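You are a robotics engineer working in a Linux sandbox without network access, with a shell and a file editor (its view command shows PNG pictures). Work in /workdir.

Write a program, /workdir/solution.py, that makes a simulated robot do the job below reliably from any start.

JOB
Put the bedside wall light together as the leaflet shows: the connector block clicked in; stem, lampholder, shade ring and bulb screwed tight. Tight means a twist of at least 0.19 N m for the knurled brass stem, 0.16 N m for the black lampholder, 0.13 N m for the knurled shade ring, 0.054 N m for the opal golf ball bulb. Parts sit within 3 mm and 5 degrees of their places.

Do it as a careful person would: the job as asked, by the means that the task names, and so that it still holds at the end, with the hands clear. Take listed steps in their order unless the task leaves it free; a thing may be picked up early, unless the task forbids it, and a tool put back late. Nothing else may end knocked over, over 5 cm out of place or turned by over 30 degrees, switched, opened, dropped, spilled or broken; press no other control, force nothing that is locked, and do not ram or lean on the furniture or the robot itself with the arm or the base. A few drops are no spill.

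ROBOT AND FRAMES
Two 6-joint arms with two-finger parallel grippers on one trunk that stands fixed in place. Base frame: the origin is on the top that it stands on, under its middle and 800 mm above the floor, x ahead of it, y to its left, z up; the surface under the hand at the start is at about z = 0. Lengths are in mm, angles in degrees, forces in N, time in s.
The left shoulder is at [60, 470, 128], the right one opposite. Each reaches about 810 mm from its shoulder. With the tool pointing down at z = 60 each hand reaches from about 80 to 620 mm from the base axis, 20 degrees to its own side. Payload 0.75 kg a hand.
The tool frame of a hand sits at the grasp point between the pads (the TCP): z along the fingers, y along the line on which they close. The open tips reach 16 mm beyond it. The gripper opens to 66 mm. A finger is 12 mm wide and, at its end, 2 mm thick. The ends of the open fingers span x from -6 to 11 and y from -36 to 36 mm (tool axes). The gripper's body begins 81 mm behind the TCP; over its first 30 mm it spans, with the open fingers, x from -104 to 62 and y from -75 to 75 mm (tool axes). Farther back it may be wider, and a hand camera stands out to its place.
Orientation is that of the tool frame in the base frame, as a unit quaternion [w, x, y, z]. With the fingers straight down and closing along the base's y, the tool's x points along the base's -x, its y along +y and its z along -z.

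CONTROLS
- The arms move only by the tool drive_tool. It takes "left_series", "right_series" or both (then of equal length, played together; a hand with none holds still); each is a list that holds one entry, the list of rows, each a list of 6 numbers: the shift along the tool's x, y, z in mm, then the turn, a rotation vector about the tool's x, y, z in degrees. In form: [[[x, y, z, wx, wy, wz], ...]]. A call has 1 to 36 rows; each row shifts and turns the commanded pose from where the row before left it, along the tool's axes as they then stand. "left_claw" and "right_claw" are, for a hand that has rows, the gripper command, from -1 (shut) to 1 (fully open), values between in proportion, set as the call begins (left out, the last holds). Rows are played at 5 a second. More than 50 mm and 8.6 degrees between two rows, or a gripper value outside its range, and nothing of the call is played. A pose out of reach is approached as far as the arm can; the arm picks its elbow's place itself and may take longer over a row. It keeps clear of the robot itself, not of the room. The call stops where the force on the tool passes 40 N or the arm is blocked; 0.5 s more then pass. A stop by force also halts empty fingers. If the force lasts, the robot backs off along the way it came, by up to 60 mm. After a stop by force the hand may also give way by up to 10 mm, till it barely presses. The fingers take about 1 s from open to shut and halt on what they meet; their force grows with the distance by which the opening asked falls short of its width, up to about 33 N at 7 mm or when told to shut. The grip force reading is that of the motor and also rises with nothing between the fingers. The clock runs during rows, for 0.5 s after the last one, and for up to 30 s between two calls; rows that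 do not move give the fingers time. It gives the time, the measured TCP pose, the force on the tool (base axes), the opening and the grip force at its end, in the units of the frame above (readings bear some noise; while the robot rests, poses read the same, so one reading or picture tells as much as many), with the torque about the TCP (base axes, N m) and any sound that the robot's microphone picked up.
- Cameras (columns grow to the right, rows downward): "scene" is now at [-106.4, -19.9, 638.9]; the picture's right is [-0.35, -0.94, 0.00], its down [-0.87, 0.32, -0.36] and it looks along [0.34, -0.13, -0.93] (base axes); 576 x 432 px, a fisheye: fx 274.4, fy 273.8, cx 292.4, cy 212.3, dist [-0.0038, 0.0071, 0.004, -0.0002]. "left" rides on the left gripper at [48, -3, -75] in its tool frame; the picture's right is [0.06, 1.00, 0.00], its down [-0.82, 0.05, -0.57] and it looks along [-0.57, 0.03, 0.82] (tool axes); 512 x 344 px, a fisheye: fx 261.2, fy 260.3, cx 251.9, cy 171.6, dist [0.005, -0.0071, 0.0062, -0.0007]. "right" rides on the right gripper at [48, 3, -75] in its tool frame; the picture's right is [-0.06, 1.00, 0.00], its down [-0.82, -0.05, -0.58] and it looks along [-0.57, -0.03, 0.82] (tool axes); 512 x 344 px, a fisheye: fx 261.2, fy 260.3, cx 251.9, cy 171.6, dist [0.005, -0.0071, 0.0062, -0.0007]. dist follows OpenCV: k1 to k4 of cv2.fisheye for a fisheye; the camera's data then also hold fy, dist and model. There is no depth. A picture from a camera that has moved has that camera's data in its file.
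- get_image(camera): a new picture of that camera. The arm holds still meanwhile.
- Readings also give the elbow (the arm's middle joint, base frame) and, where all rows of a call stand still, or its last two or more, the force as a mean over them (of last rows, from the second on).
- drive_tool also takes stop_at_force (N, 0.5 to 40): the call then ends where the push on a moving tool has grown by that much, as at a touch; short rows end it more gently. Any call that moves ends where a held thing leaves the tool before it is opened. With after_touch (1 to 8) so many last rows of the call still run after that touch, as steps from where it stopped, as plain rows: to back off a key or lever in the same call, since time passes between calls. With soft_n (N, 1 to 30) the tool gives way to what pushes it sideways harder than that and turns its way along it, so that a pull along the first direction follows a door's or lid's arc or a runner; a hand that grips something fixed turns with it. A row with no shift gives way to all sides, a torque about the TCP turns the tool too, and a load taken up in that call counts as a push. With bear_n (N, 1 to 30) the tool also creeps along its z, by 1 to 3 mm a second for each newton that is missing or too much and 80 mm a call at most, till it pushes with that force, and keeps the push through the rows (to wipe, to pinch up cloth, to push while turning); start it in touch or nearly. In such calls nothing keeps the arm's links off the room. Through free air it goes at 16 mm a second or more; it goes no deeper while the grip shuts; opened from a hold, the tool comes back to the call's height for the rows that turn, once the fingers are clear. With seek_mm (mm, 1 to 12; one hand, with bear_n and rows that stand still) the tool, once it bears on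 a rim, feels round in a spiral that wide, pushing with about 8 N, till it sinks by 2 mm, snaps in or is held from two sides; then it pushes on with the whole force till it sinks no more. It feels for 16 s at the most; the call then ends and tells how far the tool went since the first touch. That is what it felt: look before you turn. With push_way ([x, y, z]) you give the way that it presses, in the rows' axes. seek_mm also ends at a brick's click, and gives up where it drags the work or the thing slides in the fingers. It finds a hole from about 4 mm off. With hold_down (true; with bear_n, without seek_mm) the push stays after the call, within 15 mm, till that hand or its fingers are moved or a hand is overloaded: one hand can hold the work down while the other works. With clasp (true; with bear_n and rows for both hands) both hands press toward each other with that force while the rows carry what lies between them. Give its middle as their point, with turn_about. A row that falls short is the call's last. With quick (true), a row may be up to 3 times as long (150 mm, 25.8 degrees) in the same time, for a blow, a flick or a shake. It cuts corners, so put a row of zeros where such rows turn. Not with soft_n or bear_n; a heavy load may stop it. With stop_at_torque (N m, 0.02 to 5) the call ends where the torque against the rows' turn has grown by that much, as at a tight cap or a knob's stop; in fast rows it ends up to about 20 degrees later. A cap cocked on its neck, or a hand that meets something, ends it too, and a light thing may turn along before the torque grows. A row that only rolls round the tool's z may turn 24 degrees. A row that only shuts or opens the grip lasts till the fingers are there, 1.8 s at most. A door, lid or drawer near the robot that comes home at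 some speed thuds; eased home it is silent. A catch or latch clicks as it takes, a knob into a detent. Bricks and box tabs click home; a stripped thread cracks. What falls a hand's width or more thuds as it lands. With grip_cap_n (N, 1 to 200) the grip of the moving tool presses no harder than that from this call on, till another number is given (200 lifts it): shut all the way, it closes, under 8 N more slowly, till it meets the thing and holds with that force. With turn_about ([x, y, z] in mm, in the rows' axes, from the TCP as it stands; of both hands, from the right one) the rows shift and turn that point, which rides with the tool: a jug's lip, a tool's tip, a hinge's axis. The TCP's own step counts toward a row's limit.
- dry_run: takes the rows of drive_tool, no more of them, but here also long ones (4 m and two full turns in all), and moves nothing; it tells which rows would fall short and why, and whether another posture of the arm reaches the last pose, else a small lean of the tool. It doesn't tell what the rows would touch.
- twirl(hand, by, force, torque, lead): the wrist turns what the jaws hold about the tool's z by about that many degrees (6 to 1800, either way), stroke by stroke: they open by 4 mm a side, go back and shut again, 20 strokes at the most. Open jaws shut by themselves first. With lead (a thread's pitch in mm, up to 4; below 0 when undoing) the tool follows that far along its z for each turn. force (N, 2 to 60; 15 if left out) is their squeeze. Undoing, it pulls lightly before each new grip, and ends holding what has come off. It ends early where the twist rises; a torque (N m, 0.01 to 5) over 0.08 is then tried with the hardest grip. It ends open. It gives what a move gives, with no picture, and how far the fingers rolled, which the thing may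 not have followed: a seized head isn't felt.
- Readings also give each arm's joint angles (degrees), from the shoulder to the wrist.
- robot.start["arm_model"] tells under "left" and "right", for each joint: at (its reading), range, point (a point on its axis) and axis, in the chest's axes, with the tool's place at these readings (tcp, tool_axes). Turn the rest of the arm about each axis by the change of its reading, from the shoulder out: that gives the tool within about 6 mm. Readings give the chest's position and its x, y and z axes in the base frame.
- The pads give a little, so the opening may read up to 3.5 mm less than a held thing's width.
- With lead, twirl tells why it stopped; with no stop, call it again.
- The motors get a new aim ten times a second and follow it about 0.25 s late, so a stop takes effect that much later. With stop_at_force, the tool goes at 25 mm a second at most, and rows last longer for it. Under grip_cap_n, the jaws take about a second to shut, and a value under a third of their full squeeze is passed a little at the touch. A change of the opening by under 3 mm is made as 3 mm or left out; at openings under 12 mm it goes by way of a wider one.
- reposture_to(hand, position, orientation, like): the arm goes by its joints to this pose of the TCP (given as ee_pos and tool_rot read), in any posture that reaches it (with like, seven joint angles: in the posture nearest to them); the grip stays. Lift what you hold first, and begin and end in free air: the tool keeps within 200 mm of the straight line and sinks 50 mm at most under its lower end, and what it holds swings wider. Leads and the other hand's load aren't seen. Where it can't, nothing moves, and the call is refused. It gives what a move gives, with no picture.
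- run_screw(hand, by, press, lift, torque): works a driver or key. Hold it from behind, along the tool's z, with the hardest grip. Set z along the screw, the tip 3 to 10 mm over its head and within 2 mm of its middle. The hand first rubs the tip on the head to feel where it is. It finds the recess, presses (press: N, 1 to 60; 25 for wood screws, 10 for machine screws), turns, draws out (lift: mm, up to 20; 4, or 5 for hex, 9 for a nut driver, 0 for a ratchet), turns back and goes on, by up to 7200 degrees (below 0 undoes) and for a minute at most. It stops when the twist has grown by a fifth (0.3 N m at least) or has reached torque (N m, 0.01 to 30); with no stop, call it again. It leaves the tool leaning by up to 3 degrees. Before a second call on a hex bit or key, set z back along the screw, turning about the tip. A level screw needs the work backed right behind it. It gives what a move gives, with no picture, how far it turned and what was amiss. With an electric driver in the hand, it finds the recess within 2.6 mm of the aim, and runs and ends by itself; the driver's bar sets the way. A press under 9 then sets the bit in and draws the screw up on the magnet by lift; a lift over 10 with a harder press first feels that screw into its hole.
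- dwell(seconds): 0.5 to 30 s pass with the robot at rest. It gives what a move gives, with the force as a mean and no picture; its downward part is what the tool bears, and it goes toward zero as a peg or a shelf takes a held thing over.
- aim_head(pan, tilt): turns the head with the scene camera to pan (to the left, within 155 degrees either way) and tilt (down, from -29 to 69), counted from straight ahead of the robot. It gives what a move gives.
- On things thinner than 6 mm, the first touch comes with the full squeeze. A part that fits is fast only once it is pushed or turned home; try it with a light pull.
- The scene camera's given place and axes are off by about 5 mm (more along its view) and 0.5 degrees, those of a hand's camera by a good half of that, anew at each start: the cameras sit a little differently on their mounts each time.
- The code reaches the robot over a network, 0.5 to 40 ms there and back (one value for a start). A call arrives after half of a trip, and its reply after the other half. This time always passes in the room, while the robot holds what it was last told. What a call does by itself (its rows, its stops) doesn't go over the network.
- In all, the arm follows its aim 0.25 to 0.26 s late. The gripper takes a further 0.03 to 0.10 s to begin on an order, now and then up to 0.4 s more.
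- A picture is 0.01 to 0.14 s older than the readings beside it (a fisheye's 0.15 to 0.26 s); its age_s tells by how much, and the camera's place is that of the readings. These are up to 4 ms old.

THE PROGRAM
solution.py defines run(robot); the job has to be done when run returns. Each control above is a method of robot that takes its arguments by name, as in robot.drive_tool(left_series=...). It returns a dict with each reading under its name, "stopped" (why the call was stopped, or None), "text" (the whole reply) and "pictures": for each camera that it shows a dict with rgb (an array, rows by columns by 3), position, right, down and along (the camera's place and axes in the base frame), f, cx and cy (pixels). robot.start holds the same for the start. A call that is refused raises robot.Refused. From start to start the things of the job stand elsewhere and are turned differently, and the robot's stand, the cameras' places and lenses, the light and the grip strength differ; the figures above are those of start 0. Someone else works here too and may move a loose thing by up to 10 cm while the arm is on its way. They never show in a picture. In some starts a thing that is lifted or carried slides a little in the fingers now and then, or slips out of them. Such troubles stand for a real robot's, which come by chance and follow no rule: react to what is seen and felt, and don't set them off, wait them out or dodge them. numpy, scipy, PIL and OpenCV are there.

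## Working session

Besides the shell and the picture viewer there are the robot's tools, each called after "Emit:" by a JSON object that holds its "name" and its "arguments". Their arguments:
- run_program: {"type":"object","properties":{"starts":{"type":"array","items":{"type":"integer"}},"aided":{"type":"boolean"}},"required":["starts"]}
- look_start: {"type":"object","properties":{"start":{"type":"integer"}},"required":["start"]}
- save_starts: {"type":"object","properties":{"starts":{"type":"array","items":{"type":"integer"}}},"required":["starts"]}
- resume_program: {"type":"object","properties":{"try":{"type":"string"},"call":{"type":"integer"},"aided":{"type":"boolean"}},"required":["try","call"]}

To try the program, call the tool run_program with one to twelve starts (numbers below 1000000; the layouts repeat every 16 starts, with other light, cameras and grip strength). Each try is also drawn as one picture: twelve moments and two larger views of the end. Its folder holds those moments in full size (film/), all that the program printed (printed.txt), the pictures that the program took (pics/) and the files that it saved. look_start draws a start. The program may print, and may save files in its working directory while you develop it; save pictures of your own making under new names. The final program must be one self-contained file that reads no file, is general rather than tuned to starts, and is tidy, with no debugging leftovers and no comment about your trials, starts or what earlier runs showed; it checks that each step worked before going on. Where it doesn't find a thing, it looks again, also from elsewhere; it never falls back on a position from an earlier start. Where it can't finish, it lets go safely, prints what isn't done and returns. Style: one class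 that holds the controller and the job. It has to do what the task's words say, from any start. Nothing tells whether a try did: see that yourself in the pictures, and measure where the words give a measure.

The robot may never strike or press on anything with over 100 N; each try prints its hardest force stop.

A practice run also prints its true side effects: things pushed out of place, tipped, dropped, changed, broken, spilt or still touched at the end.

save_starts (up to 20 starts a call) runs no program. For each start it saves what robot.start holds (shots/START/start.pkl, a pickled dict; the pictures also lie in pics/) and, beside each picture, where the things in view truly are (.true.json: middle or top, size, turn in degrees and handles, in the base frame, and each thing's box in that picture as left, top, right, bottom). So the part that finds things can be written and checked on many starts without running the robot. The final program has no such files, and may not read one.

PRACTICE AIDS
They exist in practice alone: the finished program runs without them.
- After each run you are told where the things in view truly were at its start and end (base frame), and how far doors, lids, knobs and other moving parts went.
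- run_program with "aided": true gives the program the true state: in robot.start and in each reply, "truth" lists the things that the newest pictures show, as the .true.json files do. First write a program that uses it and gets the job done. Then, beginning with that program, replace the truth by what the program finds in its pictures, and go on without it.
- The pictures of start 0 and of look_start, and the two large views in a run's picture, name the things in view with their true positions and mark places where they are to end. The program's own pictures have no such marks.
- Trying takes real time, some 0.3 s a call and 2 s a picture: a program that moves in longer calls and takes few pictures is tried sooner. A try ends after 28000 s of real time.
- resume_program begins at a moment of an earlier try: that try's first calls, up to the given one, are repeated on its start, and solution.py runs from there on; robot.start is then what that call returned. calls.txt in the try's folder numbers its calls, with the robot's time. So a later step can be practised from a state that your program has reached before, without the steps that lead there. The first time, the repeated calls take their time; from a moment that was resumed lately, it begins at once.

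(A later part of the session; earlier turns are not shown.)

View /workdir/runs/042_start55/film.png

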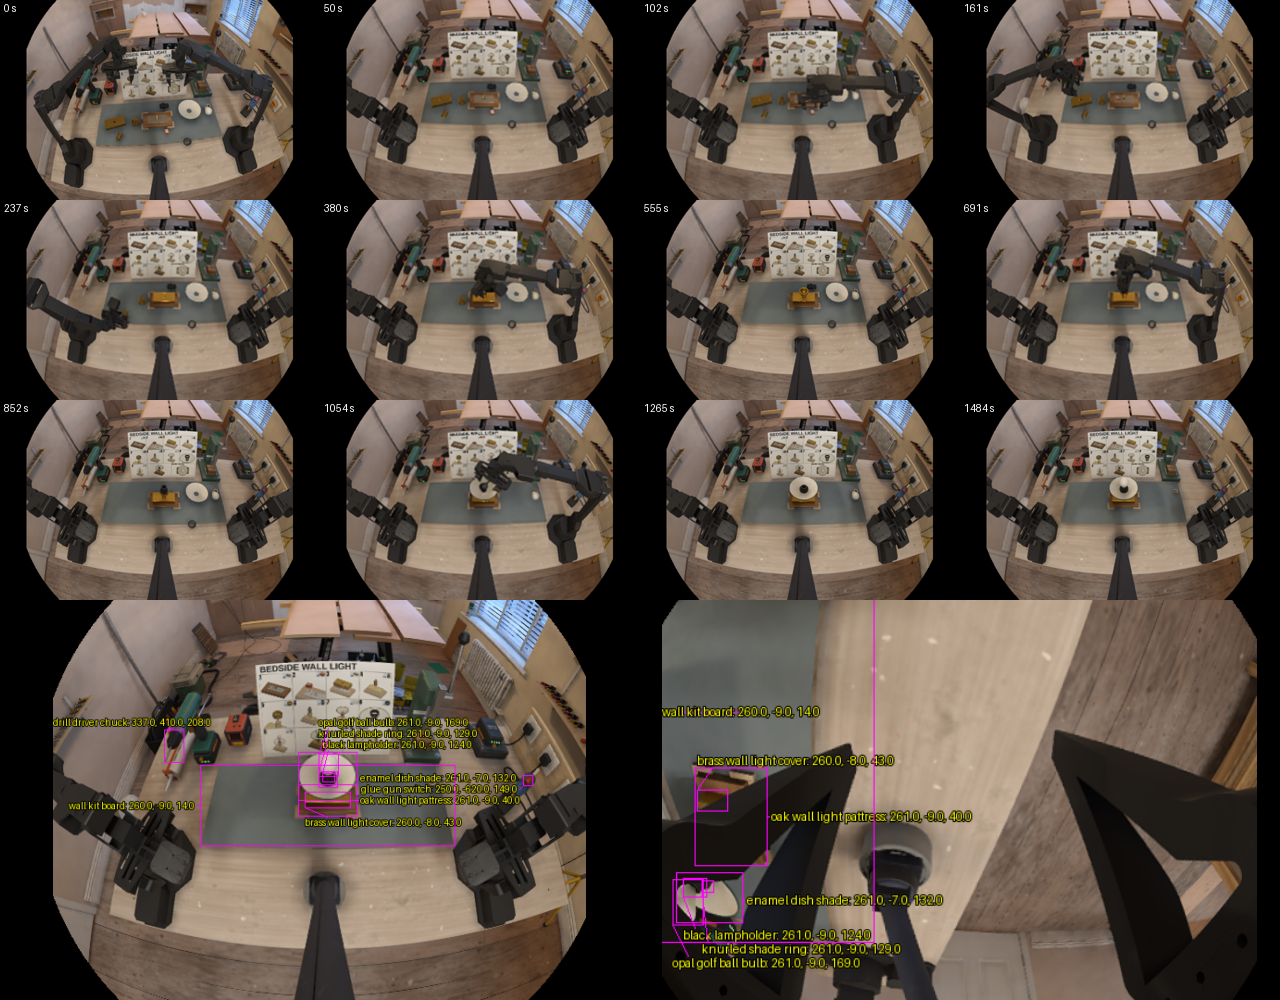

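```bash
cd /workdir; ls runs/042_start55 runs/042_start55/film; head -c 1500 runs/042_start55/calls.txt; echo; cat runs/042_start55/printed.txt | tail -15
```

```text
runs/042_start55:
calls.txt
film
film.png
pics
printed.txt
solution.py

runs/042_start55/film:
00_0s.png
01_50s.png
02_102s.png
03_161s.png
04_237s.png
05_380s.png
06_555s.png
07_691s.png
08_852s.png
09_1054s.png
10_1265s.png
11_1484s.png
1 2.6 s drive_tool
2 5.2 s drive_tool
3 6.3 s aim_head
4 7.3 s dwell
5 11.4 s drive_tool
6 15.6 s drive_tool
7 15.6 s get_image
8 15.7 s get_image
9 24.4 s drive_tool
10 24.4 s get_image
11 28.5 s drive_tool
12 28.6 s get_image
13 34.3 s drive_tool
14 34.3 s get_image
15 38.2 s drive_tool
16 38.2 s get_image
17 42.6 s drive_tool
18 42.6 s get_image
19 45.9 s drive_tool
20 45.9 s get_image
21 50.0 s drive_tool
22 54.4 s drive_tool
23 54.4 s get_image
24 58.6 s drive_tool
25 58.6 s get_image
26 64.4 s drive_tool
27 64.4 s get_image
28 68.3 s drive_tool
29 68.3 s get_image
30 72.7 s drive_tool
31 72.7 s get_image
32 76.0 s drive_tool
33 76.0 s get_image
34 80.3 s drive_tool
35 80.3 s get_image
36 88.2 s drive_tool
37 88.2 s get_image
38 94.6 s drive_tool
39 94.6 s get_image
40 102.4 s drive_tool
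41 102.4 s get_image
42 104.2 s drive_tool
43 105.1 s drive_tool
44 105.2 s get_image
45 107.0 s drive_tool
46 108.7 s drive_tool
47 110.0 s drive_tool
48 112.5 s drive_tool
49 114.5 s drive_tool
50 114.5 s get_image
51 120.7 s drive_tool
52 120.7 s get_image
53 122.4 s drive_tool
54 123.3 s drive_tool
55 124.2 s drive_tool
56 125.1 s drive_tool
57 127.1 s drive_tool
58 128.8 s drive_tool
59 130.5 s drive_tool
60 131.4 s drive_tool
61 133.0 s drive_tool
62 135.1 s drive_tool
63 136.8 s drive_tool
64 139.6 s drive_tool
65 139.6 s get_image
66 144.3 s drive_tool
67 144.3 s get_image
68 149.6 s drive_tool
69 149.6 s get_image
70 155.2 s drive_tool
71 155.3 s get_image
72 161.1 s drive_tool

connector block: fitted
brass cover: fitted
stem: fitted
cup: fitted
lampholder: fitted
shade: fitted
shade ring: it is no longer on its thread
shade ring: fitted
bulb: fitted
The wall light is put together.
```

```bash
cd /workdir && ls runs/042_start55/pics | grep png | tail -50 | tr '\n' ' '; echo; awk '$2>990 && $2<1290' runs/042_start55/calls.txt | grep -n get_image | tr '\n' ';'
```

```text
536_right.png 538_right.png 540_right.png 542_right.png 549_right.png 551_right.png 559_right.png 570_right.png 572_right.png 574_right.png 576_right.png 579_right.png 581_right.png 594_right.png 602_right.png 605_right.png 607_right.png 609_right.png 612_left.png 614_left.png 626_left.png 636_left.png 644_left.png 651_left.png 661_left.png 663_left.png 665_scene.png 667_right.png 669_right.png 671_right.png 673_right.png 675_right.png 681_right.png 683_right.png 684_right.png 686_left.png 688_right.png 689_left.png 692_right.png 693_left.png 695_right.png 696_left.png 705_right.png 707_right.png 720_right.png 729_right.png 739_right.png 749_right.png 762_right.png 765_right.png 
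6:498 998.0 s get_image;8:500 1003.7 s get_image;16:508 1012.9 s get_image;27:519 1035.2 s get_image;29:521 1038.5 s get_image;31:523 1042.4 s get_image;33:525 1047.8 s get_image;35:527 1054.4 s get_image;37:529 1057.7 s get_image;50:542 1093.0 s get_image;58:550 1109.4 s get_image;60:552 1111.6 s get_image;62:554 1115.2 s get_image;64:556 1121.0 s get_image;67:559 1130.5 s get_image;69:561 1134.7 s get_image;81:573 1165.9 s get_image;90:582 1189.1 s get_image;98:590 1211.9 s get_image;105:597 1231.0 s get_image;114:606 1255.3 s get_image;116:608 1261.2 s get_image;118:610 1264.9 s get_image;120:612 1269.5 s get_image;122:614 1275.8 s get_image;124:616 1286.6 s get_image;126:618 1289.8 s get_image;
```

```bash
cd /workdir && cat > /tmp/mont.py <<'E'
import sys, glob, cv2, numpy as np
run, a, b = sys.argv[1], int(sys.argv[2]), int(sys.argv[3])
fs=[f for f in sorted(glob.glob(f'runs/{run}/pics/*.png')) if a<=int(f.split('/')[-1].split('_')[0])<=b]
ims=[]
for f in fs:
    im=cv2.resize(cv2.imread(f),(400,269)); cv2.putText(im,f.split('/')[-1],(5,18),0,.55,(0,255,255),1); ims.append(im)
while len(ims)%4: ims.append(0*ims[0])
cv2.imwrite('/tmp/mont.png',np.vstack([np.hstack(ims[i:i+4]) for i in range(0,len(ims),4)]))
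E
python3 /tmp/mont.py 042_start55 570 663
```

```text
(no output)
```

View /tmp/mont.png

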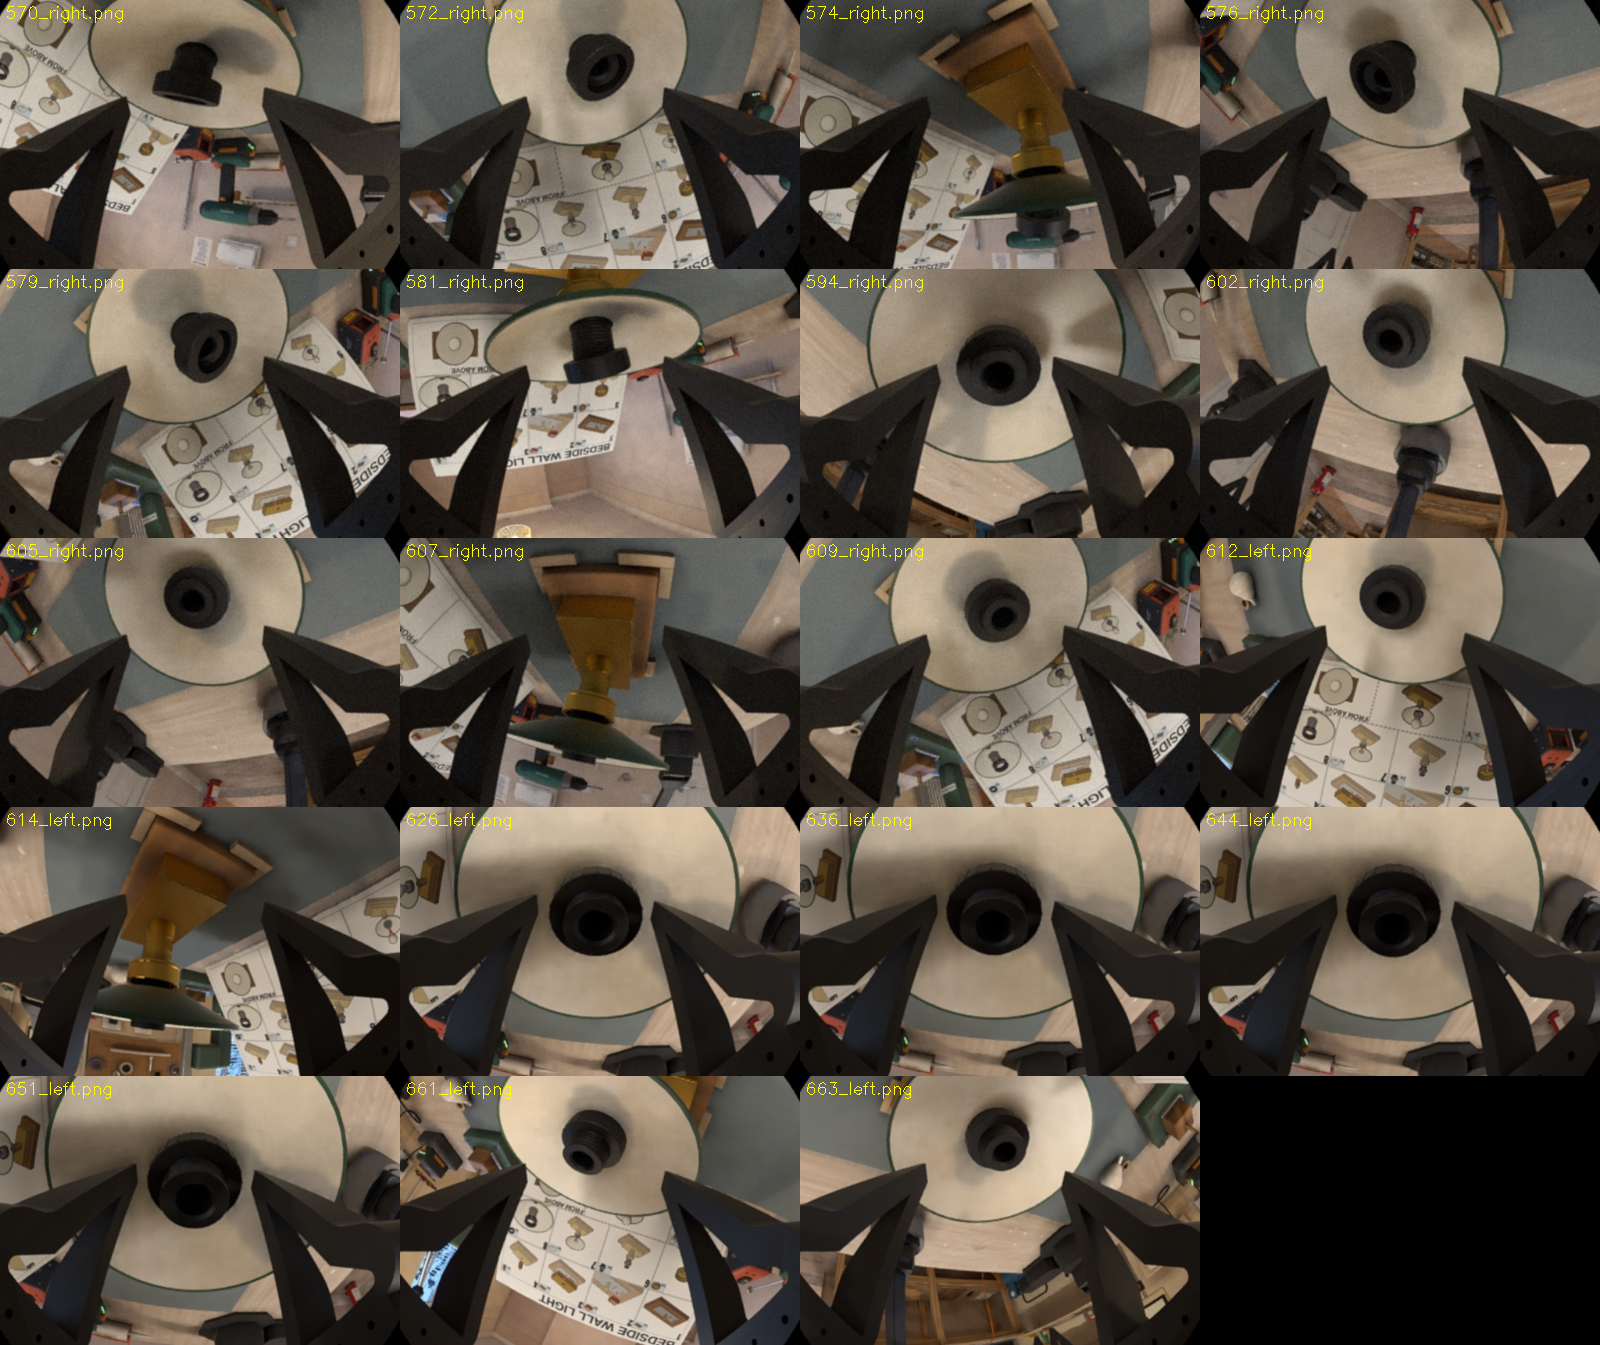

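Emit:
{"name": "run_program", "arguments": {"starts": [31,47,63,57,58,59,60,61,62,68], "aided": false}}

```text
start 31: the program ran to its end; ended at 1346 s after 639 calls; force stops 0; side effects: none; picture: runs/043_start31/film.png
truly, at the start (base frame, mm): brass wall light cover middle [245.0, 200.0, 25.0], turned -90.0 degrees; brass lampholder cup middle [358.0, 151.0, 20.0], turned 46.0 degrees; enamel dish shade middle [305.0, -205.0, 25.0], turned -90.0 degrees; lever connector block middle [165.0, 116.0, 19.0], turned 69.0 degrees; knurled brass stem middle [183.0, 268.0, 25.0], turned 164.0 degrees; black lampholder middle [327.0, 244.0, 31.0], turned -114.0 degrees; knurled shade ring middle [167.0, -132.0, 19.0], turned -113.0 degrees; opal golf ball bulb middle [271.0, -361.0, 30.0], turned -1.0 degrees; arbor press ram middle [475.0, -330.0, 190.0], slid to -0.0 (shut 0.0, open 40.0); arbor press lever middle [525.0, -378.0, 308.0], turned to -0.0 degrees (shut 0.0, open 100.0); glue gun switch middle [250.0, -620.0, 149.0], turned to -8.0 degrees (shut -8.0, open 8.0); dowel joint block middle [475.0, -330.0, 50.0], turned -90.0 degrees; spare battery middle [520.0, -625.0, 77.0], turned -90.0 degrees; glue gun trigger middle [241.0, -604.0, 85.0], slid to -0.0 (shut 0.0, open 12.0); glue gun middle [236.0, -596.0, 73.0], turned -150.0 degrees; drill driver chuck middle [337.0, 410.0, 208.0], turned to -0.0 degrees (shut 0.0, open 360.0)
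truly, at the end (base frame, mm): brass wall light cover middle [258.0, -7.0, 43.0], turned -89.0 degrees; brass lampholder cup middle [259.0, -9.0, 104.0], turned 8.0 degrees; enamel dish shade middle [259.0, -9.0, 132.0], turned 96.0 degrees; knurled brass stem middle [259.0, -8.0, 83.0], turned -53.0 degrees; black lampholder middle [259.0, -8.0, 124.0], turned 161.0 degrees; knurled shade ring middle [259.0, -8.0, 129.0], turned -91.0 degrees; opal golf ball bulb middle [259.0, -8.0, 169.0], turned -45.0 degrees; drill driver chuck middle [337.0, 410.0, 208.0], turned to -0.0 degrees (shut 0.0, open 360.0); glue gun switch middle [250.0, -620.0, 149.0], turned to -8.0 degrees (shut -8.0, open 8.0); oak wall light pattress middle [259.0, -8.0, 40.0], turned -89.0 degrees
truly, parts that move: arbor press ram slides from 0 (shut) to 40 (open) mm: -0 at the start, -0 to -0 on the way, -0 at the end; arbor press lever turns from 0 (shut) to 100 (open) degrees: -0 at the start, -0 to -0 on the way, -0 at the end; glue gun switch turns from -8 (shut) to 8 (open) degrees: -8 at the start, -8 to -8 on the way, -8 at the end; glue gun trigger slides from 0 (shut) to 12 (open) mm: -0 at the start, -0 to -0 on the way, -0 at the end; drill driver chuck turns from 0 (shut) to 360 (open) degrees: -0 at the start, -0 to -0 on the way, -0 at the end; drill driver trigger slides from 0 (shut) to 8 (open) mm: -0 at the start, -0 to -0 on the way, -0 at the end; laser level switch turns from -8 (shut) to 8 (open) degrees: -8 at the start, -8 to -8 on the way, -8 at the end; fluted dowel slides from 0 (shut) to 25 (open) mm: 0 at the start, 0 to 0 on the way, 0 at the end
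connector block: fitted
brass cover: fitted
stem: fitted
cup: fitted
lampholder: fitted
shade: fitted
shade ring: fitted
bulb: fitted
The wall light is put together.

start 47: the program ran to its end; ended at 1461 s after 689 calls; force stops 0; side effects: none; picture: runs/043_start47/film.png
truly, at the start (base frame, mm): brass wall light cover middle [245.0, 200.0, 25.0], turned -90.0 degrees; brass lampholder cup middle [358.0, 151.0, 20.0], turned 46.0 degrees; enamel dish shade middle [305.0, -205.0, 25.0], turned -90.0 degrees; lever connector block middle [165.0, 116.0, 19.0], turned 69.0 degrees; knurled brass stem middle [183.0, 268.0, 25.0], turned 164.0 degrees; black lampholder middle [327.0, 244.0, 31.0], turned -114.0 degrees; knurled shade ring middle [167.0, -132.0, 19.0], turned -113.0 degrees; opal golf ball bulb middle [271.0, -361.0, 30.0], turned -1.0 degrees; arbor press lever middle [525.0, -378.0, 308.0], turned to -0.0 degrees (shut 0.0, open 100.0); arbor press ram middle [475.0, -330.0, 190.0], slid to -0.0 (shut 0.0, open 40.0); glue gun switch middle [250.0, -620.0, 149.0], turned to -8.0 degrees (shut -8.0, open 8.0); fluted dowel middle [475.0, -330.0, 82.0], slid to 0.0 (shut 0.0, open 25.0); drill driver chuck middle [338.0, 403.0, 208.0], turned to 19.4 degrees (shut 0.0, open 360.0); spare battery release button middle [461.0, -625.0, 65.0], slid to -0.0 (shut 0.0, open 4.0); dowel joint block middle [475.0, -330.0, 50.0], turned -90.0 degrees; glue gun trigger middle [241.0, -604.0, 85.0], slid to -0.0 (shut 0.0, open 12.0)
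truly, at the end (base frame, mm): brass wall light cover middle [259.0, -10.0, 43.0], turned -90.0 degrees; brass lampholder cup middle [259.0, -10.0, 104.0], turned 7.0 degrees; enamel dish shade middle [259.0, -10.0, 132.0], turned -76.0 degrees; knurled brass stem middle [259.0, -10.0, 83.0], turned 74.0 degrees; black lampholder middle [259.0, -10.0, 124.0], turned 152.0 degrees; knurled shade ring middle [259.0, -10.0, 129.0], turned -100.0 degrees; opal golf ball bulb middle [259.0, -10.0, 169.0], turned -87.0 degrees; drill driver chuck middle [338.0, 403.0, 208.0], turned to 19.4 degrees (shut 0.0, open 360.0); glue gun switch middle [250.0, -620.0, 149.0], turned to -8.0 degrees (shut -8.0, open 8.0); glue gun trigger middle [241.0, -604.0, 85.0], slid to -0.0 (shut 0.0, open 12.0); oak wall light pattress middle [259.0, -10.0, 40.0], turned -90.0 degrees
truly, parts that move: arbor press lever turns from 0 (shut) to 100 (open) degrees: -0 at the start, -0 to -0 on the way, -0 at the end; arbor press ram slides from 0 (shut) to 40 (open) mm: -0 at the start, -0 to -0 on the way, -0 at the end; glue gun switch turns from -8 (shut) to 8 (open) degrees: -8 at the start, -8 to -8 on the way, -8 at the end; fluted dowel slides from 0 (shut) to 25 (open) mm: 0 at the start, 0 to 0 on the way, 0 at the end; drill driver chuck turns from 0 (shut) to 360 (open) degrees: 19.4 at the start, 19.4 to 19.4 on the way, 19.4 at the end; spare battery release button slides from 0 (shut) to 4 (open) mm: -0 at the start, -0 to -0 on the way, -0 at the end; glue gun trigger slides from 0 (shut) to 12 (open) mm: -0 at the start, -0 to -0 on the way, -0 at the end; drill driver trigger slides from 0 (shut) to 8 (open) mm: -0 at the start, -0 to -0 on the way, -0 at the end
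connector block: fitted
brass cover: fitted
stem: it slipped out of the fingers
stem: fitted
cup: fitted
lampholder: fitted
shade: it slipped out of the fingers
shade: fitted
shade ring: fitted
bulb: fitted
The wall light is put together.

start 63: the program ran to its end; ended at 1312 s after 607 calls; force stops 0; side effects: none; picture: runs/043_start63/film.png
truly, at the start (base frame, mm): brass wall light cover middle [245.0, 200.0, 25.0], turned -90.0 degrees; brass lampholder cup middle [358.0, 151.0, 20.0], turned 46.0 degrees; enamel dish shade middle [305.0, -205.0, 25.0], turned -90.0 degrees; lever connector block middle [165.0, 116.0, 19.0], turned 69.0 degrees; knurled brass stem middle [183.0, 268.0, 25.0], turned 164.0 degrees; black lampholder middle [327.0, 244.0, 31.0], turned -114.0 degrees; knurled shade ring middle [167.0, -132.0, 19.0], turned -113.0 degrees; opal golf ball bulb middle [271.0, -361.0, 30.0], turned -1.0 degrees; arbor press lever middle [525.0, -378.0, 308.0], turned to -0.0 degrees (shut 0.0, open 100.0); arbor press ram middle [475.0, -330.0, 190.0], slid to -0.0 (shut 0.0, open 40.0); drill driver chuck middle [337.0, 405.0, 208.0], turned to 3.0 degrees (shut 0.0, open 360.0); glue gun switch middle [250.0, -620.0, 149.0], turned to -8.0 degrees (shut -8.0, open 8.0); fluted dowel middle [475.0, -330.0, 82.0], slid to 0.0 (shut 0.0, open 25.0); spare battery release button middle [461.0, -625.0, 65.0], slid to -0.0 (shut 0.0, open 4.0); dowel joint block middle [475.0, -330.0, 50.0], turned -90.0 degrees; glue gun trigger middle [241.0, -604.0, 85.0], slid to -0.0 (shut 0.0, open 12.0)
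truly, at the end (base frame, mm): brass wall light cover middle [260.0, -10.0, 43.0], turned -91.0 degrees; brass lampholder cup middle [261.0, -10.0, 104.0], turned 1.0 degrees; enamel dish shade middle [260.0, -9.0, 132.0], turned 97.0 degrees; knurled brass stem middle [260.0, -10.0, 83.0], turned -4.0 degrees; black lampholder middle [260.0, -10.0, 124.0], turned -169.0 degrees; knurled shade ring middle [260.0, -10.0, 129.0], turned -91.0 degrees; opal golf ball bulb middle [260.0, -10.0, 169.0], turned -3.0 degrees; drill driver chuck middle [337.0, 405.0, 208.0], turned to 3.0 degrees (shut 0.0, open 360.0); glue gun switch middle [250.0, -620.0, 149.0], turned to -8.0 degrees (shut -8.0, open 8.0); oak wall light pattress middle [260.0, -10.0, 40.0], turned -91.0 degrees; wall kit board middle [260.0, -10.0, 14.0], turned -90.0 degrees
truly, parts that move: arbor press lever turns from 0 (shut) to 100 (open) degrees: -0 at the start, -0 to -0 on the way, -0 at the end; arbor press ram slides from 0 (shut) to 40 (open) mm: -0 at the start, -0 to -0 on the way, -0 at the end; drill driver chuck turns from 0 (shut) to 360 (open) degrees: 3 at the start, 3 to 3 on the way, 3 at the end; glue gun switch turns from -8 (shut) to 8 (open) degrees: -8 at the start, -8 to -8 on the way, -8 at the end; fluted dowel slides from 0 (shut) to 25 (open) mm: 0 at the start, 0 to 0 on the way, 0 at the end; spare battery release button slides from 0 (shut) to 4 (open) mm: -0 at the start, -0 to -0 on the way, -0 at the end; glue gun trigger slides from 0 (shut) to 12 (open) mm: -0 at the start, -0 to -0 on the way, -0 at the end; laser level switch turns from -8 (shut) to 8 (open) degrees: -8 at the start, -8 to -8 on the way, -8 at the end
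connector block: fitted
brass cover: it has been moved
brass cover: fitted
stem: fitted
cup: fitted
lampholder: fitted
shade: fitted
shade ring: fitted
bulb: fitted
The wall light is put together.

start 57: the program ran to its end; ended at 1432 s after 670 calls; force stops 0; side effects: none; picture: runs/043_start57/film.png
truly, at the start (base frame, mm): brass wall light cover middle [350.0, 190.0, 25.0], turned 8.0 degrees; brass lampholder cup middle [408.0, 73.0, 20.0], turned -44.0 degrees; enamel dish shade middle [355.0, -155.0, 25.0], turned -90.0 degrees; lever connector block middle [236.0, 67.0, 19.0], turned 140.0 degrees; knurled brass stem middle [236.0, 136.0, 25.0], turned 37.0 degrees; black lampholder middle [427.0, 260.0, 31.0], turned -97.0 degrees; knurled shade ring middle [193.0, -110.0, 19.0], turned -123.0 degrees; opal golf ball bulb middle [325.0, -298.0, 35.0], turned -171.0 degrees; arbor press ram middle [525.0, -280.0, 190.0], slid to -0.0 (shut 0.0, open 40.0); oak wall light pattress middle [310.0, 40.0, 40.0], turned -90.0 degrees; wall kit board middle [310.0, 40.0, 14.0], turned -90.0 degrees; fluted dowel middle [525.0, -280.0, 82.0], slid to 0.0 (shut 0.0, open 25.0); drill driver chuck middle [387.0, 460.0, 208.0], turned to -0.0 degrees (shut 0.0, open 360.0); dowel joint block middle [525.0, -280.0, 50.0], turned -90.0 degrees; bedside wall light leaflet middle [566.0, 49.0, 133.0], turned -90.0 degrees; arbor press lever middle [575.0, -328.0, 308.0], turned to -0.0 degrees (shut 0.0, open 100.0)
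truly, at the end (base frame, mm): brass wall light cover middle [311.0, 36.0, 43.0], turned -91.0 degrees; enamel dish shade middle [311.0, 37.0, 132.0], turned 56.0 degrees; knurled brass stem middle [311.0, 37.0, 83.0], turned -27.0 degrees; black lampholder middle [311.0, 37.0, 124.0], turned -31.0 degrees; knurled shade ring middle [311.0, 37.0, 129.0], turned 174.0 degrees; opal golf ball bulb middle [311.0, 37.0, 169.0], turned -60.0 degrees; glue gun switch middle [300.0, -570.0, 149.0], turned to -8.0 degrees (shut -8.0, open 8.0); drill driver chuck middle [387.0, 460.0, 208.0], turned to -0.0 degrees (shut 0.0, open 360.0); oak wall light pattress middle [311.0, 37.0, 40.0], turned -91.0 degrees
truly, parts that move: arbor press ram slides from 0 (shut) to 40 (open) mm: -0 at the start, -0 to -0 on the way, -0 at the end; fluted dowel slides from 0 (shut) to 25 (open) mm: 0 at the start, 0 to 0 on the way, 0 at the end; drill driver chuck turns from 0 (shut) to 360 (open) degrees: -0 at the start, -0 to -0 on the way, -0 at the end; arbor press lever turns from 0 (shut) to 100 (open) degrees: -0 at the start, -0 to -0 on the way, -0 at the end; glue gun trigger slides from 0 (shut) to 12 (open) mm: -0 at the start, -0 to -0 on the way, -0 at the end; drill driver trigger slides from 0 (shut) to 8 (open) mm: -0 at the start, -0 to -0 on the way, -0 at the end; drill driver direction switch slides from 0 (shut) to 8 (open) mm: 0 at the start, 0 to 0 on the way, 0 at the end; drill driver battery release button slides from 0 (shut) to 4 (open) mm: -0 at the start, -0 to -0 on the way, -0 at the end
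connector block: fitted
brass cover: fitted
stem: the fingers met something
stem: it slipped out of the fingers
stem: fitted
cup: fitted
lampholder: fitted
shade: fitted
shade ring: fitted
bulb: fitted
The wall light is put together.

start 58: the program ran to its end; ended at 1591 s after 782 calls; force stops 0; side effects: none; picture: runs/043_start58/film.png
truly, at the start (base frame, mm): brass wall light cover middle [245.0, 200.0, 25.0], turned -90.0 degrees; brass lampholder cup middle [354.0, -29.0, 20.0], turned 3.0 degrees; enamel dish shade middle [305.0, -205.0, 25.0], turned -90.0 degrees; lever connector block middle [171.0, 110.0, 19.0], turned -10.0 degrees; knurled brass stem middle [180.0, 275.0, 24.0], turned 3.0 degrees; black lampholder middle [371.0, 69.0, 31.0], turned -60.0 degrees; knurled shade ring middle [145.0, -155.0, 19.0], turned -40.0 degrees; opal golf ball bulb middle [364.0, -356.0, 30.0], turned -81.0 degrees; drill driver chuck middle [337.0, 410.0, 208.0], turned to -0.0 degrees (shut 0.0, open 360.0); oak wall light pattress middle [260.0, -10.0, 40.0], turned -90.0 degrees; bedside wall light leaflet middle [525.0, 6.0, 133.0], turned -90.0 degrees; wall kit board middle [260.0, -10.0, 14.0], turned -90.0 degrees; arbor press ram middle [475.0, -330.0, 190.0], slid to -0.0 (shut 0.0, open 40.0); drill driver trigger middle [432.0, 410.0, 160.0], slid to -0.0 (shut 0.0, open 8.0); drill driver middle [445.0, 410.0, 144.0], turned 90.0 degrees; laser level switch middle [540.0, 300.0, 88.0], turned to -8.0 degrees (shut -8.0, open 8.0)
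truly, at the end (base frame, mm): brass wall light cover middle [261.0, -11.0, 43.0], turned -90.0 degrees; brass lampholder cup middle [260.0, -9.0, 104.0], turned 26.0 degrees; enamel dish shade middle [260.0, -11.0, 132.0], turned 100.0 degrees; knurled brass stem middle [260.0, -10.0, 83.0], turned 175.0 degrees; black lampholder middle [260.0, -10.0, 124.0], turned -163.0 degrees; knurled shade ring middle [260.0, -10.0, 129.0], turned 85.0 degrees; opal golf ball bulb middle [260.0, -10.0, 169.0], turned 51.0 degrees; drill driver chuck middle [337.0, 410.0, 208.0], turned to -0.0 degrees (shut 0.0, open 360.0); oak wall light pattress middle [260.0, -10.0, 40.0], turned -90.0 degrees; wall kit board middle [261.0, -10.0, 14.0], turned -90.0 degrees; glue gun switch middle [250.0, -620.0, 149.0], turned to -8.0 degrees (shut -8.0, open 8.0); glue gun trigger middle [241.0, -604.0, 85.0], slid to -0.0 (shut 0.0, open 12.0)
truly, parts that move: drill driver chuck turns from 0 (shut) to 360 (open) degrees: -0 at the start, -0 to -0 on the way, -0 at the end; arbor press ram slides from 0 (shut) to 40 (open) mm: -0 at the start, -0 to -0 on the way, -0 at the end; drill driver trigger slides from 0 (shut) to 8 (open) mm: -0 at the start, -0 to -0 on the way, -0 at the end; laser level switch turns from -8 (shut) to 8 (open) degrees: -8 at the start, -8 to -8 on the way, -8 at the end; drill driver battery release button slides from 0 (shut) to 4 (open) mm: -0 at the start, -0 to -0 on the way, -0 at the end; glue gun switch turns from -8 (shut) to 8 (open) degrees: -8 at the start, -8 to -8 on the way, -8 at the end; arbor press lever turns from 0 (shut) to 100 (open) degrees: -0 at the start, -0 to -0 on the way, -0 at the end; fluted dowel slides from 0 (shut) to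 25 (open) mm: 0 at the start, 0 to 0 on the way, 0 at the end
connector block: fitted
brass cover: fitted
stem: fitted
cup: fitted
lampholder: fitted
shade: fitted
shade ring: fitted
bulb: fitted
The wall light is put together.

start 59: the program ran to its end; ended at 1389 s after 629 calls; force stops 0; side effects: none; picture: runs/043_start59/film.png
truly, at the start (base frame, mm): brass wall light cover middle [307.0, 212.0, 25.0], turned 83.0 degrees; brass lampholder cup middle [428.0, 205.0, 20.0], turned 93.0 degrees; enamel dish shade middle [355.0, -155.0, 25.0], turned -90.0 degrees; lever connector block middle [289.0, 307.0, 19.0], turned -2.0 degrees; knurled brass stem middle [227.0, 140.0, 24.0], turned 46.0 degrees; black lampholder middle [392.0, 289.0, 31.0], turned -126.0 degrees; knurled shade ring middle [243.0, -88.0, 19.0], turned -76.0 degrees; opal golf ball bulb middle [321.0, -312.0, 30.0], turned -91.0 degrees; drill driver chuck middle [387.0, 460.0, 208.0], turned to -0.0 degrees (shut 0.0, open 360.0); oak wall light pattress middle [310.0, 40.0, 40.0], turned -90.0 degrees; arbor press ram middle [525.0, -280.0, 190.0], slid to -0.0 (shut 0.0, open 40.0); wall kit board middle [310.0, 40.0, 14.0], turned -90.0 degrees; drill driver trigger middle [482.0, 460.0, 160.0], slid to -0.0 (shut 0.0, open 8.0); drill driver direction switch middle [512.0, 456.0, 175.0], slid to 0.0 (shut 0.0, open 8.0); drill driver middle [495.0, 460.0, 144.0], turned 90.0 degrees; laser level switch middle [590.0, 350.0, 88.0], turned to -8.0 degrees (shut -8.0, open 8.0)
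truly, at the end (base frame, mm): brass wall light cover middle [309.0, 39.0, 43.0], turned 90.0 degrees; brass lampholder cup middle [309.0, 40.0, 104.0], turned -172.0 degrees; enamel dish shade middle [309.0, 41.0, 132.0], turned -98.0 degrees; knurled brass stem middle [309.0, 40.0, 83.0], turned -35.0 degrees; black lampholder middle [309.0, 40.0, 124.0], turned -21.0 degrees; knurled shade ring middle [309.0, 40.0, 129.0], turned 154.0 degrees; opal golf ball bulb middle [309.0, 40.0, 169.0], turned 142.0 degrees; glue gun switch middle [300.0, -570.0, 149.0], turned to -8.0 degrees (shut -8.0, open 8.0); drill driver chuck middle [387.0, 460.0, 208.0], turned to -0.0 degrees (shut 0.0, open 360.0); glue gun middle [286.0, -546.0, 73.0], turned -150.0 degrees; oak wall light pattress middle [309.0, 40.0, 40.0], turned -90.0 degrees; wall kit board middle [310.0, 40.0, 14.0], turned -90.0 degrees
truly, parts that move: drill driver chuck turns from 0 (shut) to 360 (open) degrees: -0 at the start, -0 to -0 on the way, -0 at the end; arbor press ram slides from 0 (shut) to 40 (open) mm: -0 at the start, -0 to -0 on the way, -0 at the end; drill driver trigger slides from 0 (shut) to 8 (open) mm: -0 at the start, -0 to -0 on the way, -0 at the end; drill driver direction switch slides from 0 (shut) to 8 (open) mm: 0 at the start, 0 to 0 on the way, 0 at the end; laser level switch turns from -8 (shut) to 8 (open) degrees: -8 at the start, -8 to -8 on the way, -8 at the end; glue gun switch turns from -8 (shut) to 8 (open) degrees: -8 at the start, -8 to -8 on the way, -8 at the end; drill driver battery release button slides from 0 (shut) to 4 (open) mm: -0 at the start, -0 to -0 on the way, -0 at the end; arbor press lever turns from 0 (shut) to 100 (open) degrees: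 -0 at the start, -0 to -0 on the way, -0 at the end
connector block: fitted
brass cover: fitted
stem: fitted
cup: fitted
lampholder: fitted
shade: fitted
shade ring: it is no longer on its thread
shade ring: fitted
bulb: fitted
The wall light is put together.

start 60: the program ran to its end; ended at 1364 s after 621 calls; force stops 0; side effects: none; picture: runs/043_start60/film.png
truly, at the start (base frame, mm): brass wall light cover middle [365.0, 42.0, 25.0], turned -83.0 degrees; brass lampholder cup middle [225.0, 176.0, 20.0], turned 83.0 degrees; enamel dish shade middle [288.0, -191.0, 25.0], turned 86.0 degrees; lever connector block middle [164.0, 19.0, 19.0], turned -169.0 degrees; knurled brass stem middle [171.0, 279.0, 25.0], turned -9.0 degrees; black lampholder middle [366.0, 241.0, 31.0], turned -54.0 degrees; knurled shade ring middle [129.0, -145.0, 19.0], turned 144.0 degrees; opal golf ball bulb middle [391.0, -322.0, 29.0], turned -73.0 degrees; arbor press ram middle [475.0, -330.0, 190.0], slid to -0.0 (shut 0.0, open 40.0); oak wall light pattress middle [260.0, -10.0, 40.0], turned -90.0 degrees; wall kit board middle [260.0, -10.0, 14.0], turned -90.0 degrees; drill driver chuck middle [337.0, 410.0, 208.0], turned to -0.0 degrees (shut 0.0, open 360.0); bedside wall light leaflet middle [535.0, 15.0, 133.0], turned -88.0 degrees; fluted dowel middle [475.0, -330.0, 82.0], slid to 0.0 (shut 0.0, open 25.0); dowel joint block middle [475.0, -330.0, 50.0], turned -90.0 degrees; drill driver trigger middle [432.0, 410.0, 160.0], slid to -0.0 (shut 0.0, open 8.0)
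truly, at the end (base frame, mm): brass wall light cover middle [259.0, -11.0, 43.0], turned -90.0 degrees; enamel dish shade middle [260.0, -11.0, 132.0], turned 77.0 degrees; knurled brass stem middle [260.0, -10.0, 83.0], turned -54.0 degrees; black lampholder middle [260.0, -10.0, 124.0], turned 176.0 degrees; knurled shade ring middle [260.0, -10.0, 129.0], turned -68.0 degrees; opal golf ball bulb middle [260.0, -10.0, 169.0], turned -108.0 degrees; drill driver chuck middle [337.0, 410.0, 208.0], turned to -0.0 degrees (shut 0.0, open 360.0); glue gun switch middle [250.0, -620.0, 149.0], turned to -8.0 degrees (shut -8.0, open 8.0); oak wall light pattress middle [260.0, -10.0, 40.0], turned -90.0 degrees; wall kit board middle [260.0, -11.0, 14.0], turned -90.0 degrees; drill driver trigger middle [432.0, 410.0, 160.0], slid to -0.0 (shut 0.0, open 8.0); glue gun middle [236.0, -596.0, 73.0], turned -150.0 degrees
truly, parts that move: arbor press ram slides from 0 (shut) to 40 (open) mm: -0 at the start, -0 to -0 on the way, -0 at the end; drill driver chuck turns from 0 (shut) to 360 (open) degrees: -0 at the start, -0 to -0 on the way, -0 at the end; fluted dowel slides from 0 (shut) to 25 (open) mm: 0 at the start, 0 to 0 on the way, 0 at the end; drill driver trigger slides from 0 (shut) to 8 (open) mm: -0 at the start, -0 to -0 on the way, -0 at the end; drill driver direction switch slides from 0 (shut) to 8 (open) mm: 0 at the start, 0 to 0 on the way, 0 at the end; drill driver battery release button slides from 0 (shut) to 4 (open) mm: -0 at the start, -0 to -0 on the way, -0 at the end; arbor press lever turns from 0 (shut) to 100 (open) degrees: -0 at the start, -0 to -0 on the way, -0 at the end; glue gun switch turns from -8 (shut) to 8 (open)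 degrees: -8 at the start, -8 to -8 on the way, -8 at the end
connector block: fitted
brass cover: fitted
stem: fitted
cup: fitted
lampholder: fitted
shade: fitted
shade ring: fitted
bulb: fitted
The wall light is put together.

start 61: the program ran to its end; ended at 1317 s after 628 calls; force stops 0; side effects: none; picture: runs/043_start61/film.png
truly, at the start (base frame, mm): brass wall light cover middle [305.0, 283.0, 25.0], turned -114.0 degrees; brass lampholder cup middle [398.0, 99.0, 20.0], turned -118.0 degrees; enamel dish shade middle [355.0, -105.0, 25.0], turned -90.0 degrees; lever connector block middle [213.0, 373.0, 19.0], turned 156.0 degrees; knurled brass stem middle [221.0, 303.0, 25.0], turned 166.0 degrees; black lampholder middle [397.0, 276.0, 31.0], turned 143.0 degrees; knurled shade ring middle [216.0, 1.0, 19.0], turned -179.0 degrees; opal golf ball bulb middle [333.0, -413.0, 18.0], turned 149.0 degrees; spare battery release button middle [511.0, -525.0, 65.0], slid to -0.0 (shut 0.0, open 4.0); spare battery middle [570.0, -525.0, 77.0], turned -90.0 degrees; battery charger middle [570.0, -540.0, 25.0], turned -90.0 degrees; glue gun switch middle [300.0, -520.0, 149.0], turned to -8.0 degrees (shut -8.0, open 8.0); glue stick middle [346.0, -599.0, 125.0], turned -150.0 degrees; battery charger plug middle [550.0, -693.0, 140.0], turned 180.0 degrees; arbor press lever middle [575.0, -278.0, 308.0], turned to -0.0 degrees (shut 0.0, open 100.0); arbor press ram middle [525.0, -230.0, 190.0], slid to -0.0 (shut 0.0, open 40.0)
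truly, at the end (base frame, mm): brass wall light cover middle [310.0, 92.0, 43.0], turned -90.0 degrees; brass lampholder cup middle [310.0, 92.0, 104.0], turned -157.0 degrees; enamel dish shade middle [310.0, 92.0, 132.0], turned -40.0 degrees; knurled brass stem middle [309.0, 91.0, 83.0], turned -6.0 degrees; black lampholder middle [309.0, 91.0, 124.0], turned -31.0 degrees; knurled shade ring middle [309.0, 91.0, 129.0], turned 84.0 degrees; opal golf ball bulb middle [309.0, 91.0, 169.0], turned 43.0 degrees; glue gun switch middle [300.0, -520.0, 149.0], turned to -8.0 degrees (shut -8.0, open 8.0); glue gun trigger middle [291.0, -504.0, 85.0], slid to -0.0 (shut 0.0, open 12.0); glue gun middle [286.0, -496.0, 73.0], turned -150.0 degrees; oak wall light pattress middle [309.0, 91.0, 40.0], turned -90.0 degrees; wall kit board middle [310.0, 90.0, 14.0], turned -90.0 degrees
truly, parts that move: spare battery release button slides from 0 (shut) to 4 (open) mm: -0 at the start, -0 to -0 on the way, -0 at the end; glue gun switch turns from -8 (shut) to 8 (open) degrees: -8 at the start, -8 to -8 on the way, -8 at the end; arbor press lever turns from 0 (shut) to 100 (open) degrees: -0 at the start, -0 to -0 on the way, -0 at the end; arbor press ram slides from 0 (shut) to 40 (open) mm: -0 at the start, -0 to -0 on the way, -0 at the end; drill driver chuck turns from 0 (shut) to 360 (open) degrees: -0 at the start, -0 to -0 on the way, -0 at the end; fluted dowel slides from 0 (shut) to 25 (open) mm: 0 at the start, 0 to 0 on the way, 0 at the end; laser level switch turns from -8 (shut) to 8 (open) degrees: -8 at the start, -8 to -8 on the way, -8 at the end; drill driver battery release button slides from 0 (shut) to 4 (open) mm: -0 at the start, -0 to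 -0 on the way, -0 at the end
connector block: fitted
brass cover: fitted
stem: fitted
cup: fitted
lampholder: fitted
shade: fitted
shade ring: fitted
bulb: fitted
The wall light is put together.

start 62: the simulator could not run this start; take another

start 68: the program ran to its end; ended at 1300 s after 594 calls; force stops 0; side effects: none; picture: runs/043_start68/film.png
truly, at the start (base frame, mm): brass wall light cover middle [268.0, 207.0, 25.0], turned 162.0 degrees; brass lampholder cup middle [364.0, -47.0, 20.0], turned 162.0 degrees; enamel dish shade middle [305.0, -205.0, 25.0], turned -90.0 degrees; lever connector block middle [176.0, 15.0, 19.0], turned 170.0 degrees; knurled brass stem middle [175.0, 225.0, 40.0], turned -90.0 degrees; black lampholder middle [266.0, 98.0, 31.0], turned -25.0 degrees; knurled shade ring middle [143.0, -162.0, 19.0], turned 24.0 degrees; opal golf ball bulb middle [393.0, -331.0, 36.0], turned -165.0 degrees; drill driver chuck middle [337.0, 410.0, 208.0], turned to -0.0 degrees (shut 0.0, open 360.0); drill driver trigger middle [432.0, 410.0, 160.0], slid to -0.0 (shut 0.0, open 8.0); drill driver middle [445.0, 410.0, 144.0], turned 90.0 degrees; laser level switch middle [540.0, 300.0, 88.0], turned to -8.0 degrees (shut -8.0, open 8.0); oak wall light pattress middle [260.0, -10.0, 40.0], turned -90.0 degrees; wall kit board middle [260.0, -10.0, 14.0], turned -90.0 degrees; bedside wall light leaflet middle [528.0, 4.0, 133.0], turned -87.0 degrees; arbor press ram middle [475.0, -330.0, 190.0], slid to -0.0 (shut 0.0, open 40.0)
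truly, at the end (base frame, mm): brass wall light cover middle [260.0, -9.0, 43.0], turned 90.0 degrees; enamel dish shade middle [259.0, -8.0, 132.0], turned 97.0 degrees; knurled brass stem middle [260.0, -9.0, 83.0], turned 70.0 degrees; black lampholder middle [260.0, -9.0, 124.0], turned 128.0 degrees; knurled shade ring middle [260.0, -9.0, 129.0], turned 158.0 degrees; opal golf ball bulb middle [260.0, -9.0, 169.0], turned 142.0 degrees; drill driver chuck middle [337.0, 410.0, 208.0], turned to -0.0 degrees (shut 0.0, open 360.0); oak wall light pattress middle [260.0, -9.0, 40.0], turned -90.0 degrees; wall kit board middle [260.0, -9.0, 14.0], turned -90.0 degrees; glue gun switch middle [250.0, -620.0, 149.0], turned to -8.0 degrees (shut -8.0, open 8.0); drill driver trigger middle [432.0, 410.0, 160.0], slid to -0.0 (shut 0.0, open 8.0)
truly, parts that move: drill driver chuck turns from 0 (shut) to 360 (open) degrees: -0 at the start, -0 to -0 on the way, -0 at the end; drill driver trigger slides from 0 (shut) to 8 (open) mm: -0 at the start, -0 to -0 on the way, -0 at the end; laser level switch turns from -8 (shut) to 8 (open) degrees: -8 at the start, -8 to -8 on the way, -8 at the end; arbor press ram slides from 0 (shut) to 40 (open) mm: -0 at the start, -0 to -0 on the way, -0 at the end; drill driver battery release button slides from 0 (shut) to 4 (open) mm: -0 at the start, -0 to -0 on the way, -0 at the end; fluted dowel slides from 0 (shut) to 25 (open) mm: 0 at the start, 0 to 0 on the way, 0 at the end; arbor press lever turns from 0 (shut) to 100 (open) degrees: -0 at the start, -0 to -0 on the way, -0 at the end; glue gun switch turns from -8 (shut) to 8 (open) degrees: -8 at the start, -8 to -8 on the way, -8 at the end
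connector block: fitted
brass cover: fitted
stem: fitted
cup: fitted
lampholder: fitted
shade: fitted
shade ring: fitted
bulb: fitted
The wall light is put together.
```

```bash
cd /workdir && ls -d runs/033_* && f=$(ls -d runs/033_* | head -1)/solution.py && python3 - "$f" <<'E'
import ast,sys,difflib
def funcs(p):
    t=ast.parse(open(p).read()); d={}
    for n in ast.walk(t):
        if isinstance(n,ast.FunctionDef): d.setdefault(n.name,ast.unparse(n))
    return d
a,b=funcs(sys.argv[1]),funcs('solution.py')
for k in ('tighten','screw','stroke','regrip','make_thread','roll','shut','reach_thread'):
    d=list(difflib.unified_diff(a[k].splitlines(),b[k].splitlines(),lineterm='',n=0))
    print(k,'same' if not d else '\n'+'\n'.join(d[2:]))
E
grep -n "make_thread(" $f solution.py; ls dev
```

```text
runs/033_start36
tighten same
screw same
stroke same
regrip same
make_thread same
roll same
shut same
reach_thread same
runs/033_start36/solution.py:638:def make_thread(pitch, tight, width, height, squeeze, depth=10):
runs/033_start36/solution.py:652:    stem, holder = make_thread(1.5, .19, 24.5, 24, 14), make_thread(1.5, .16, 27, 36, 10)
runs/033_start36/solution.py:653:    ring, bulb = make_thread(2.2, .13, 43, 14, 7), make_thread(2.6, .054, 45, 54, 5, depth=4)
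solution.py:643:def make_thread(pitch, tight, width, height, squeeze, depth=10):
solution.py:657:    stem, holder = make_thread(1.5, .19, 24.5, 24, 14), make_thread(1.5, .16, 27, 36, 10)
solution.py:658:    ring, bulb = make_thread(2.2, .13, 43, 14, 7), make_thread(2.6, .054, 45, 54, 5, depth=4)
ba1.py
ba2.py
base.py
base2.py
bias.py
cal.py
cam.py
ck.py
col.py
devbase.py
dims.py
dry.py
e1.py
e2.py
e3.py
ed.py
err1.py
err2.py
final_v1.py
heldcmp.py
heldset.py
heldtest.py
kin.py
l.sh
lag.py
lib.py
light.pkl
locstat.py
mont.py
old
pecks.py
replay.py
shares.py
slides.py
stiff.py
sunk.py
takemap.py
thand.py
tsearch.py
view.py
x20.py
x21.py
x22.py
x_bulb.py
x_dish.py
x_drop.py
x_tight.py
```

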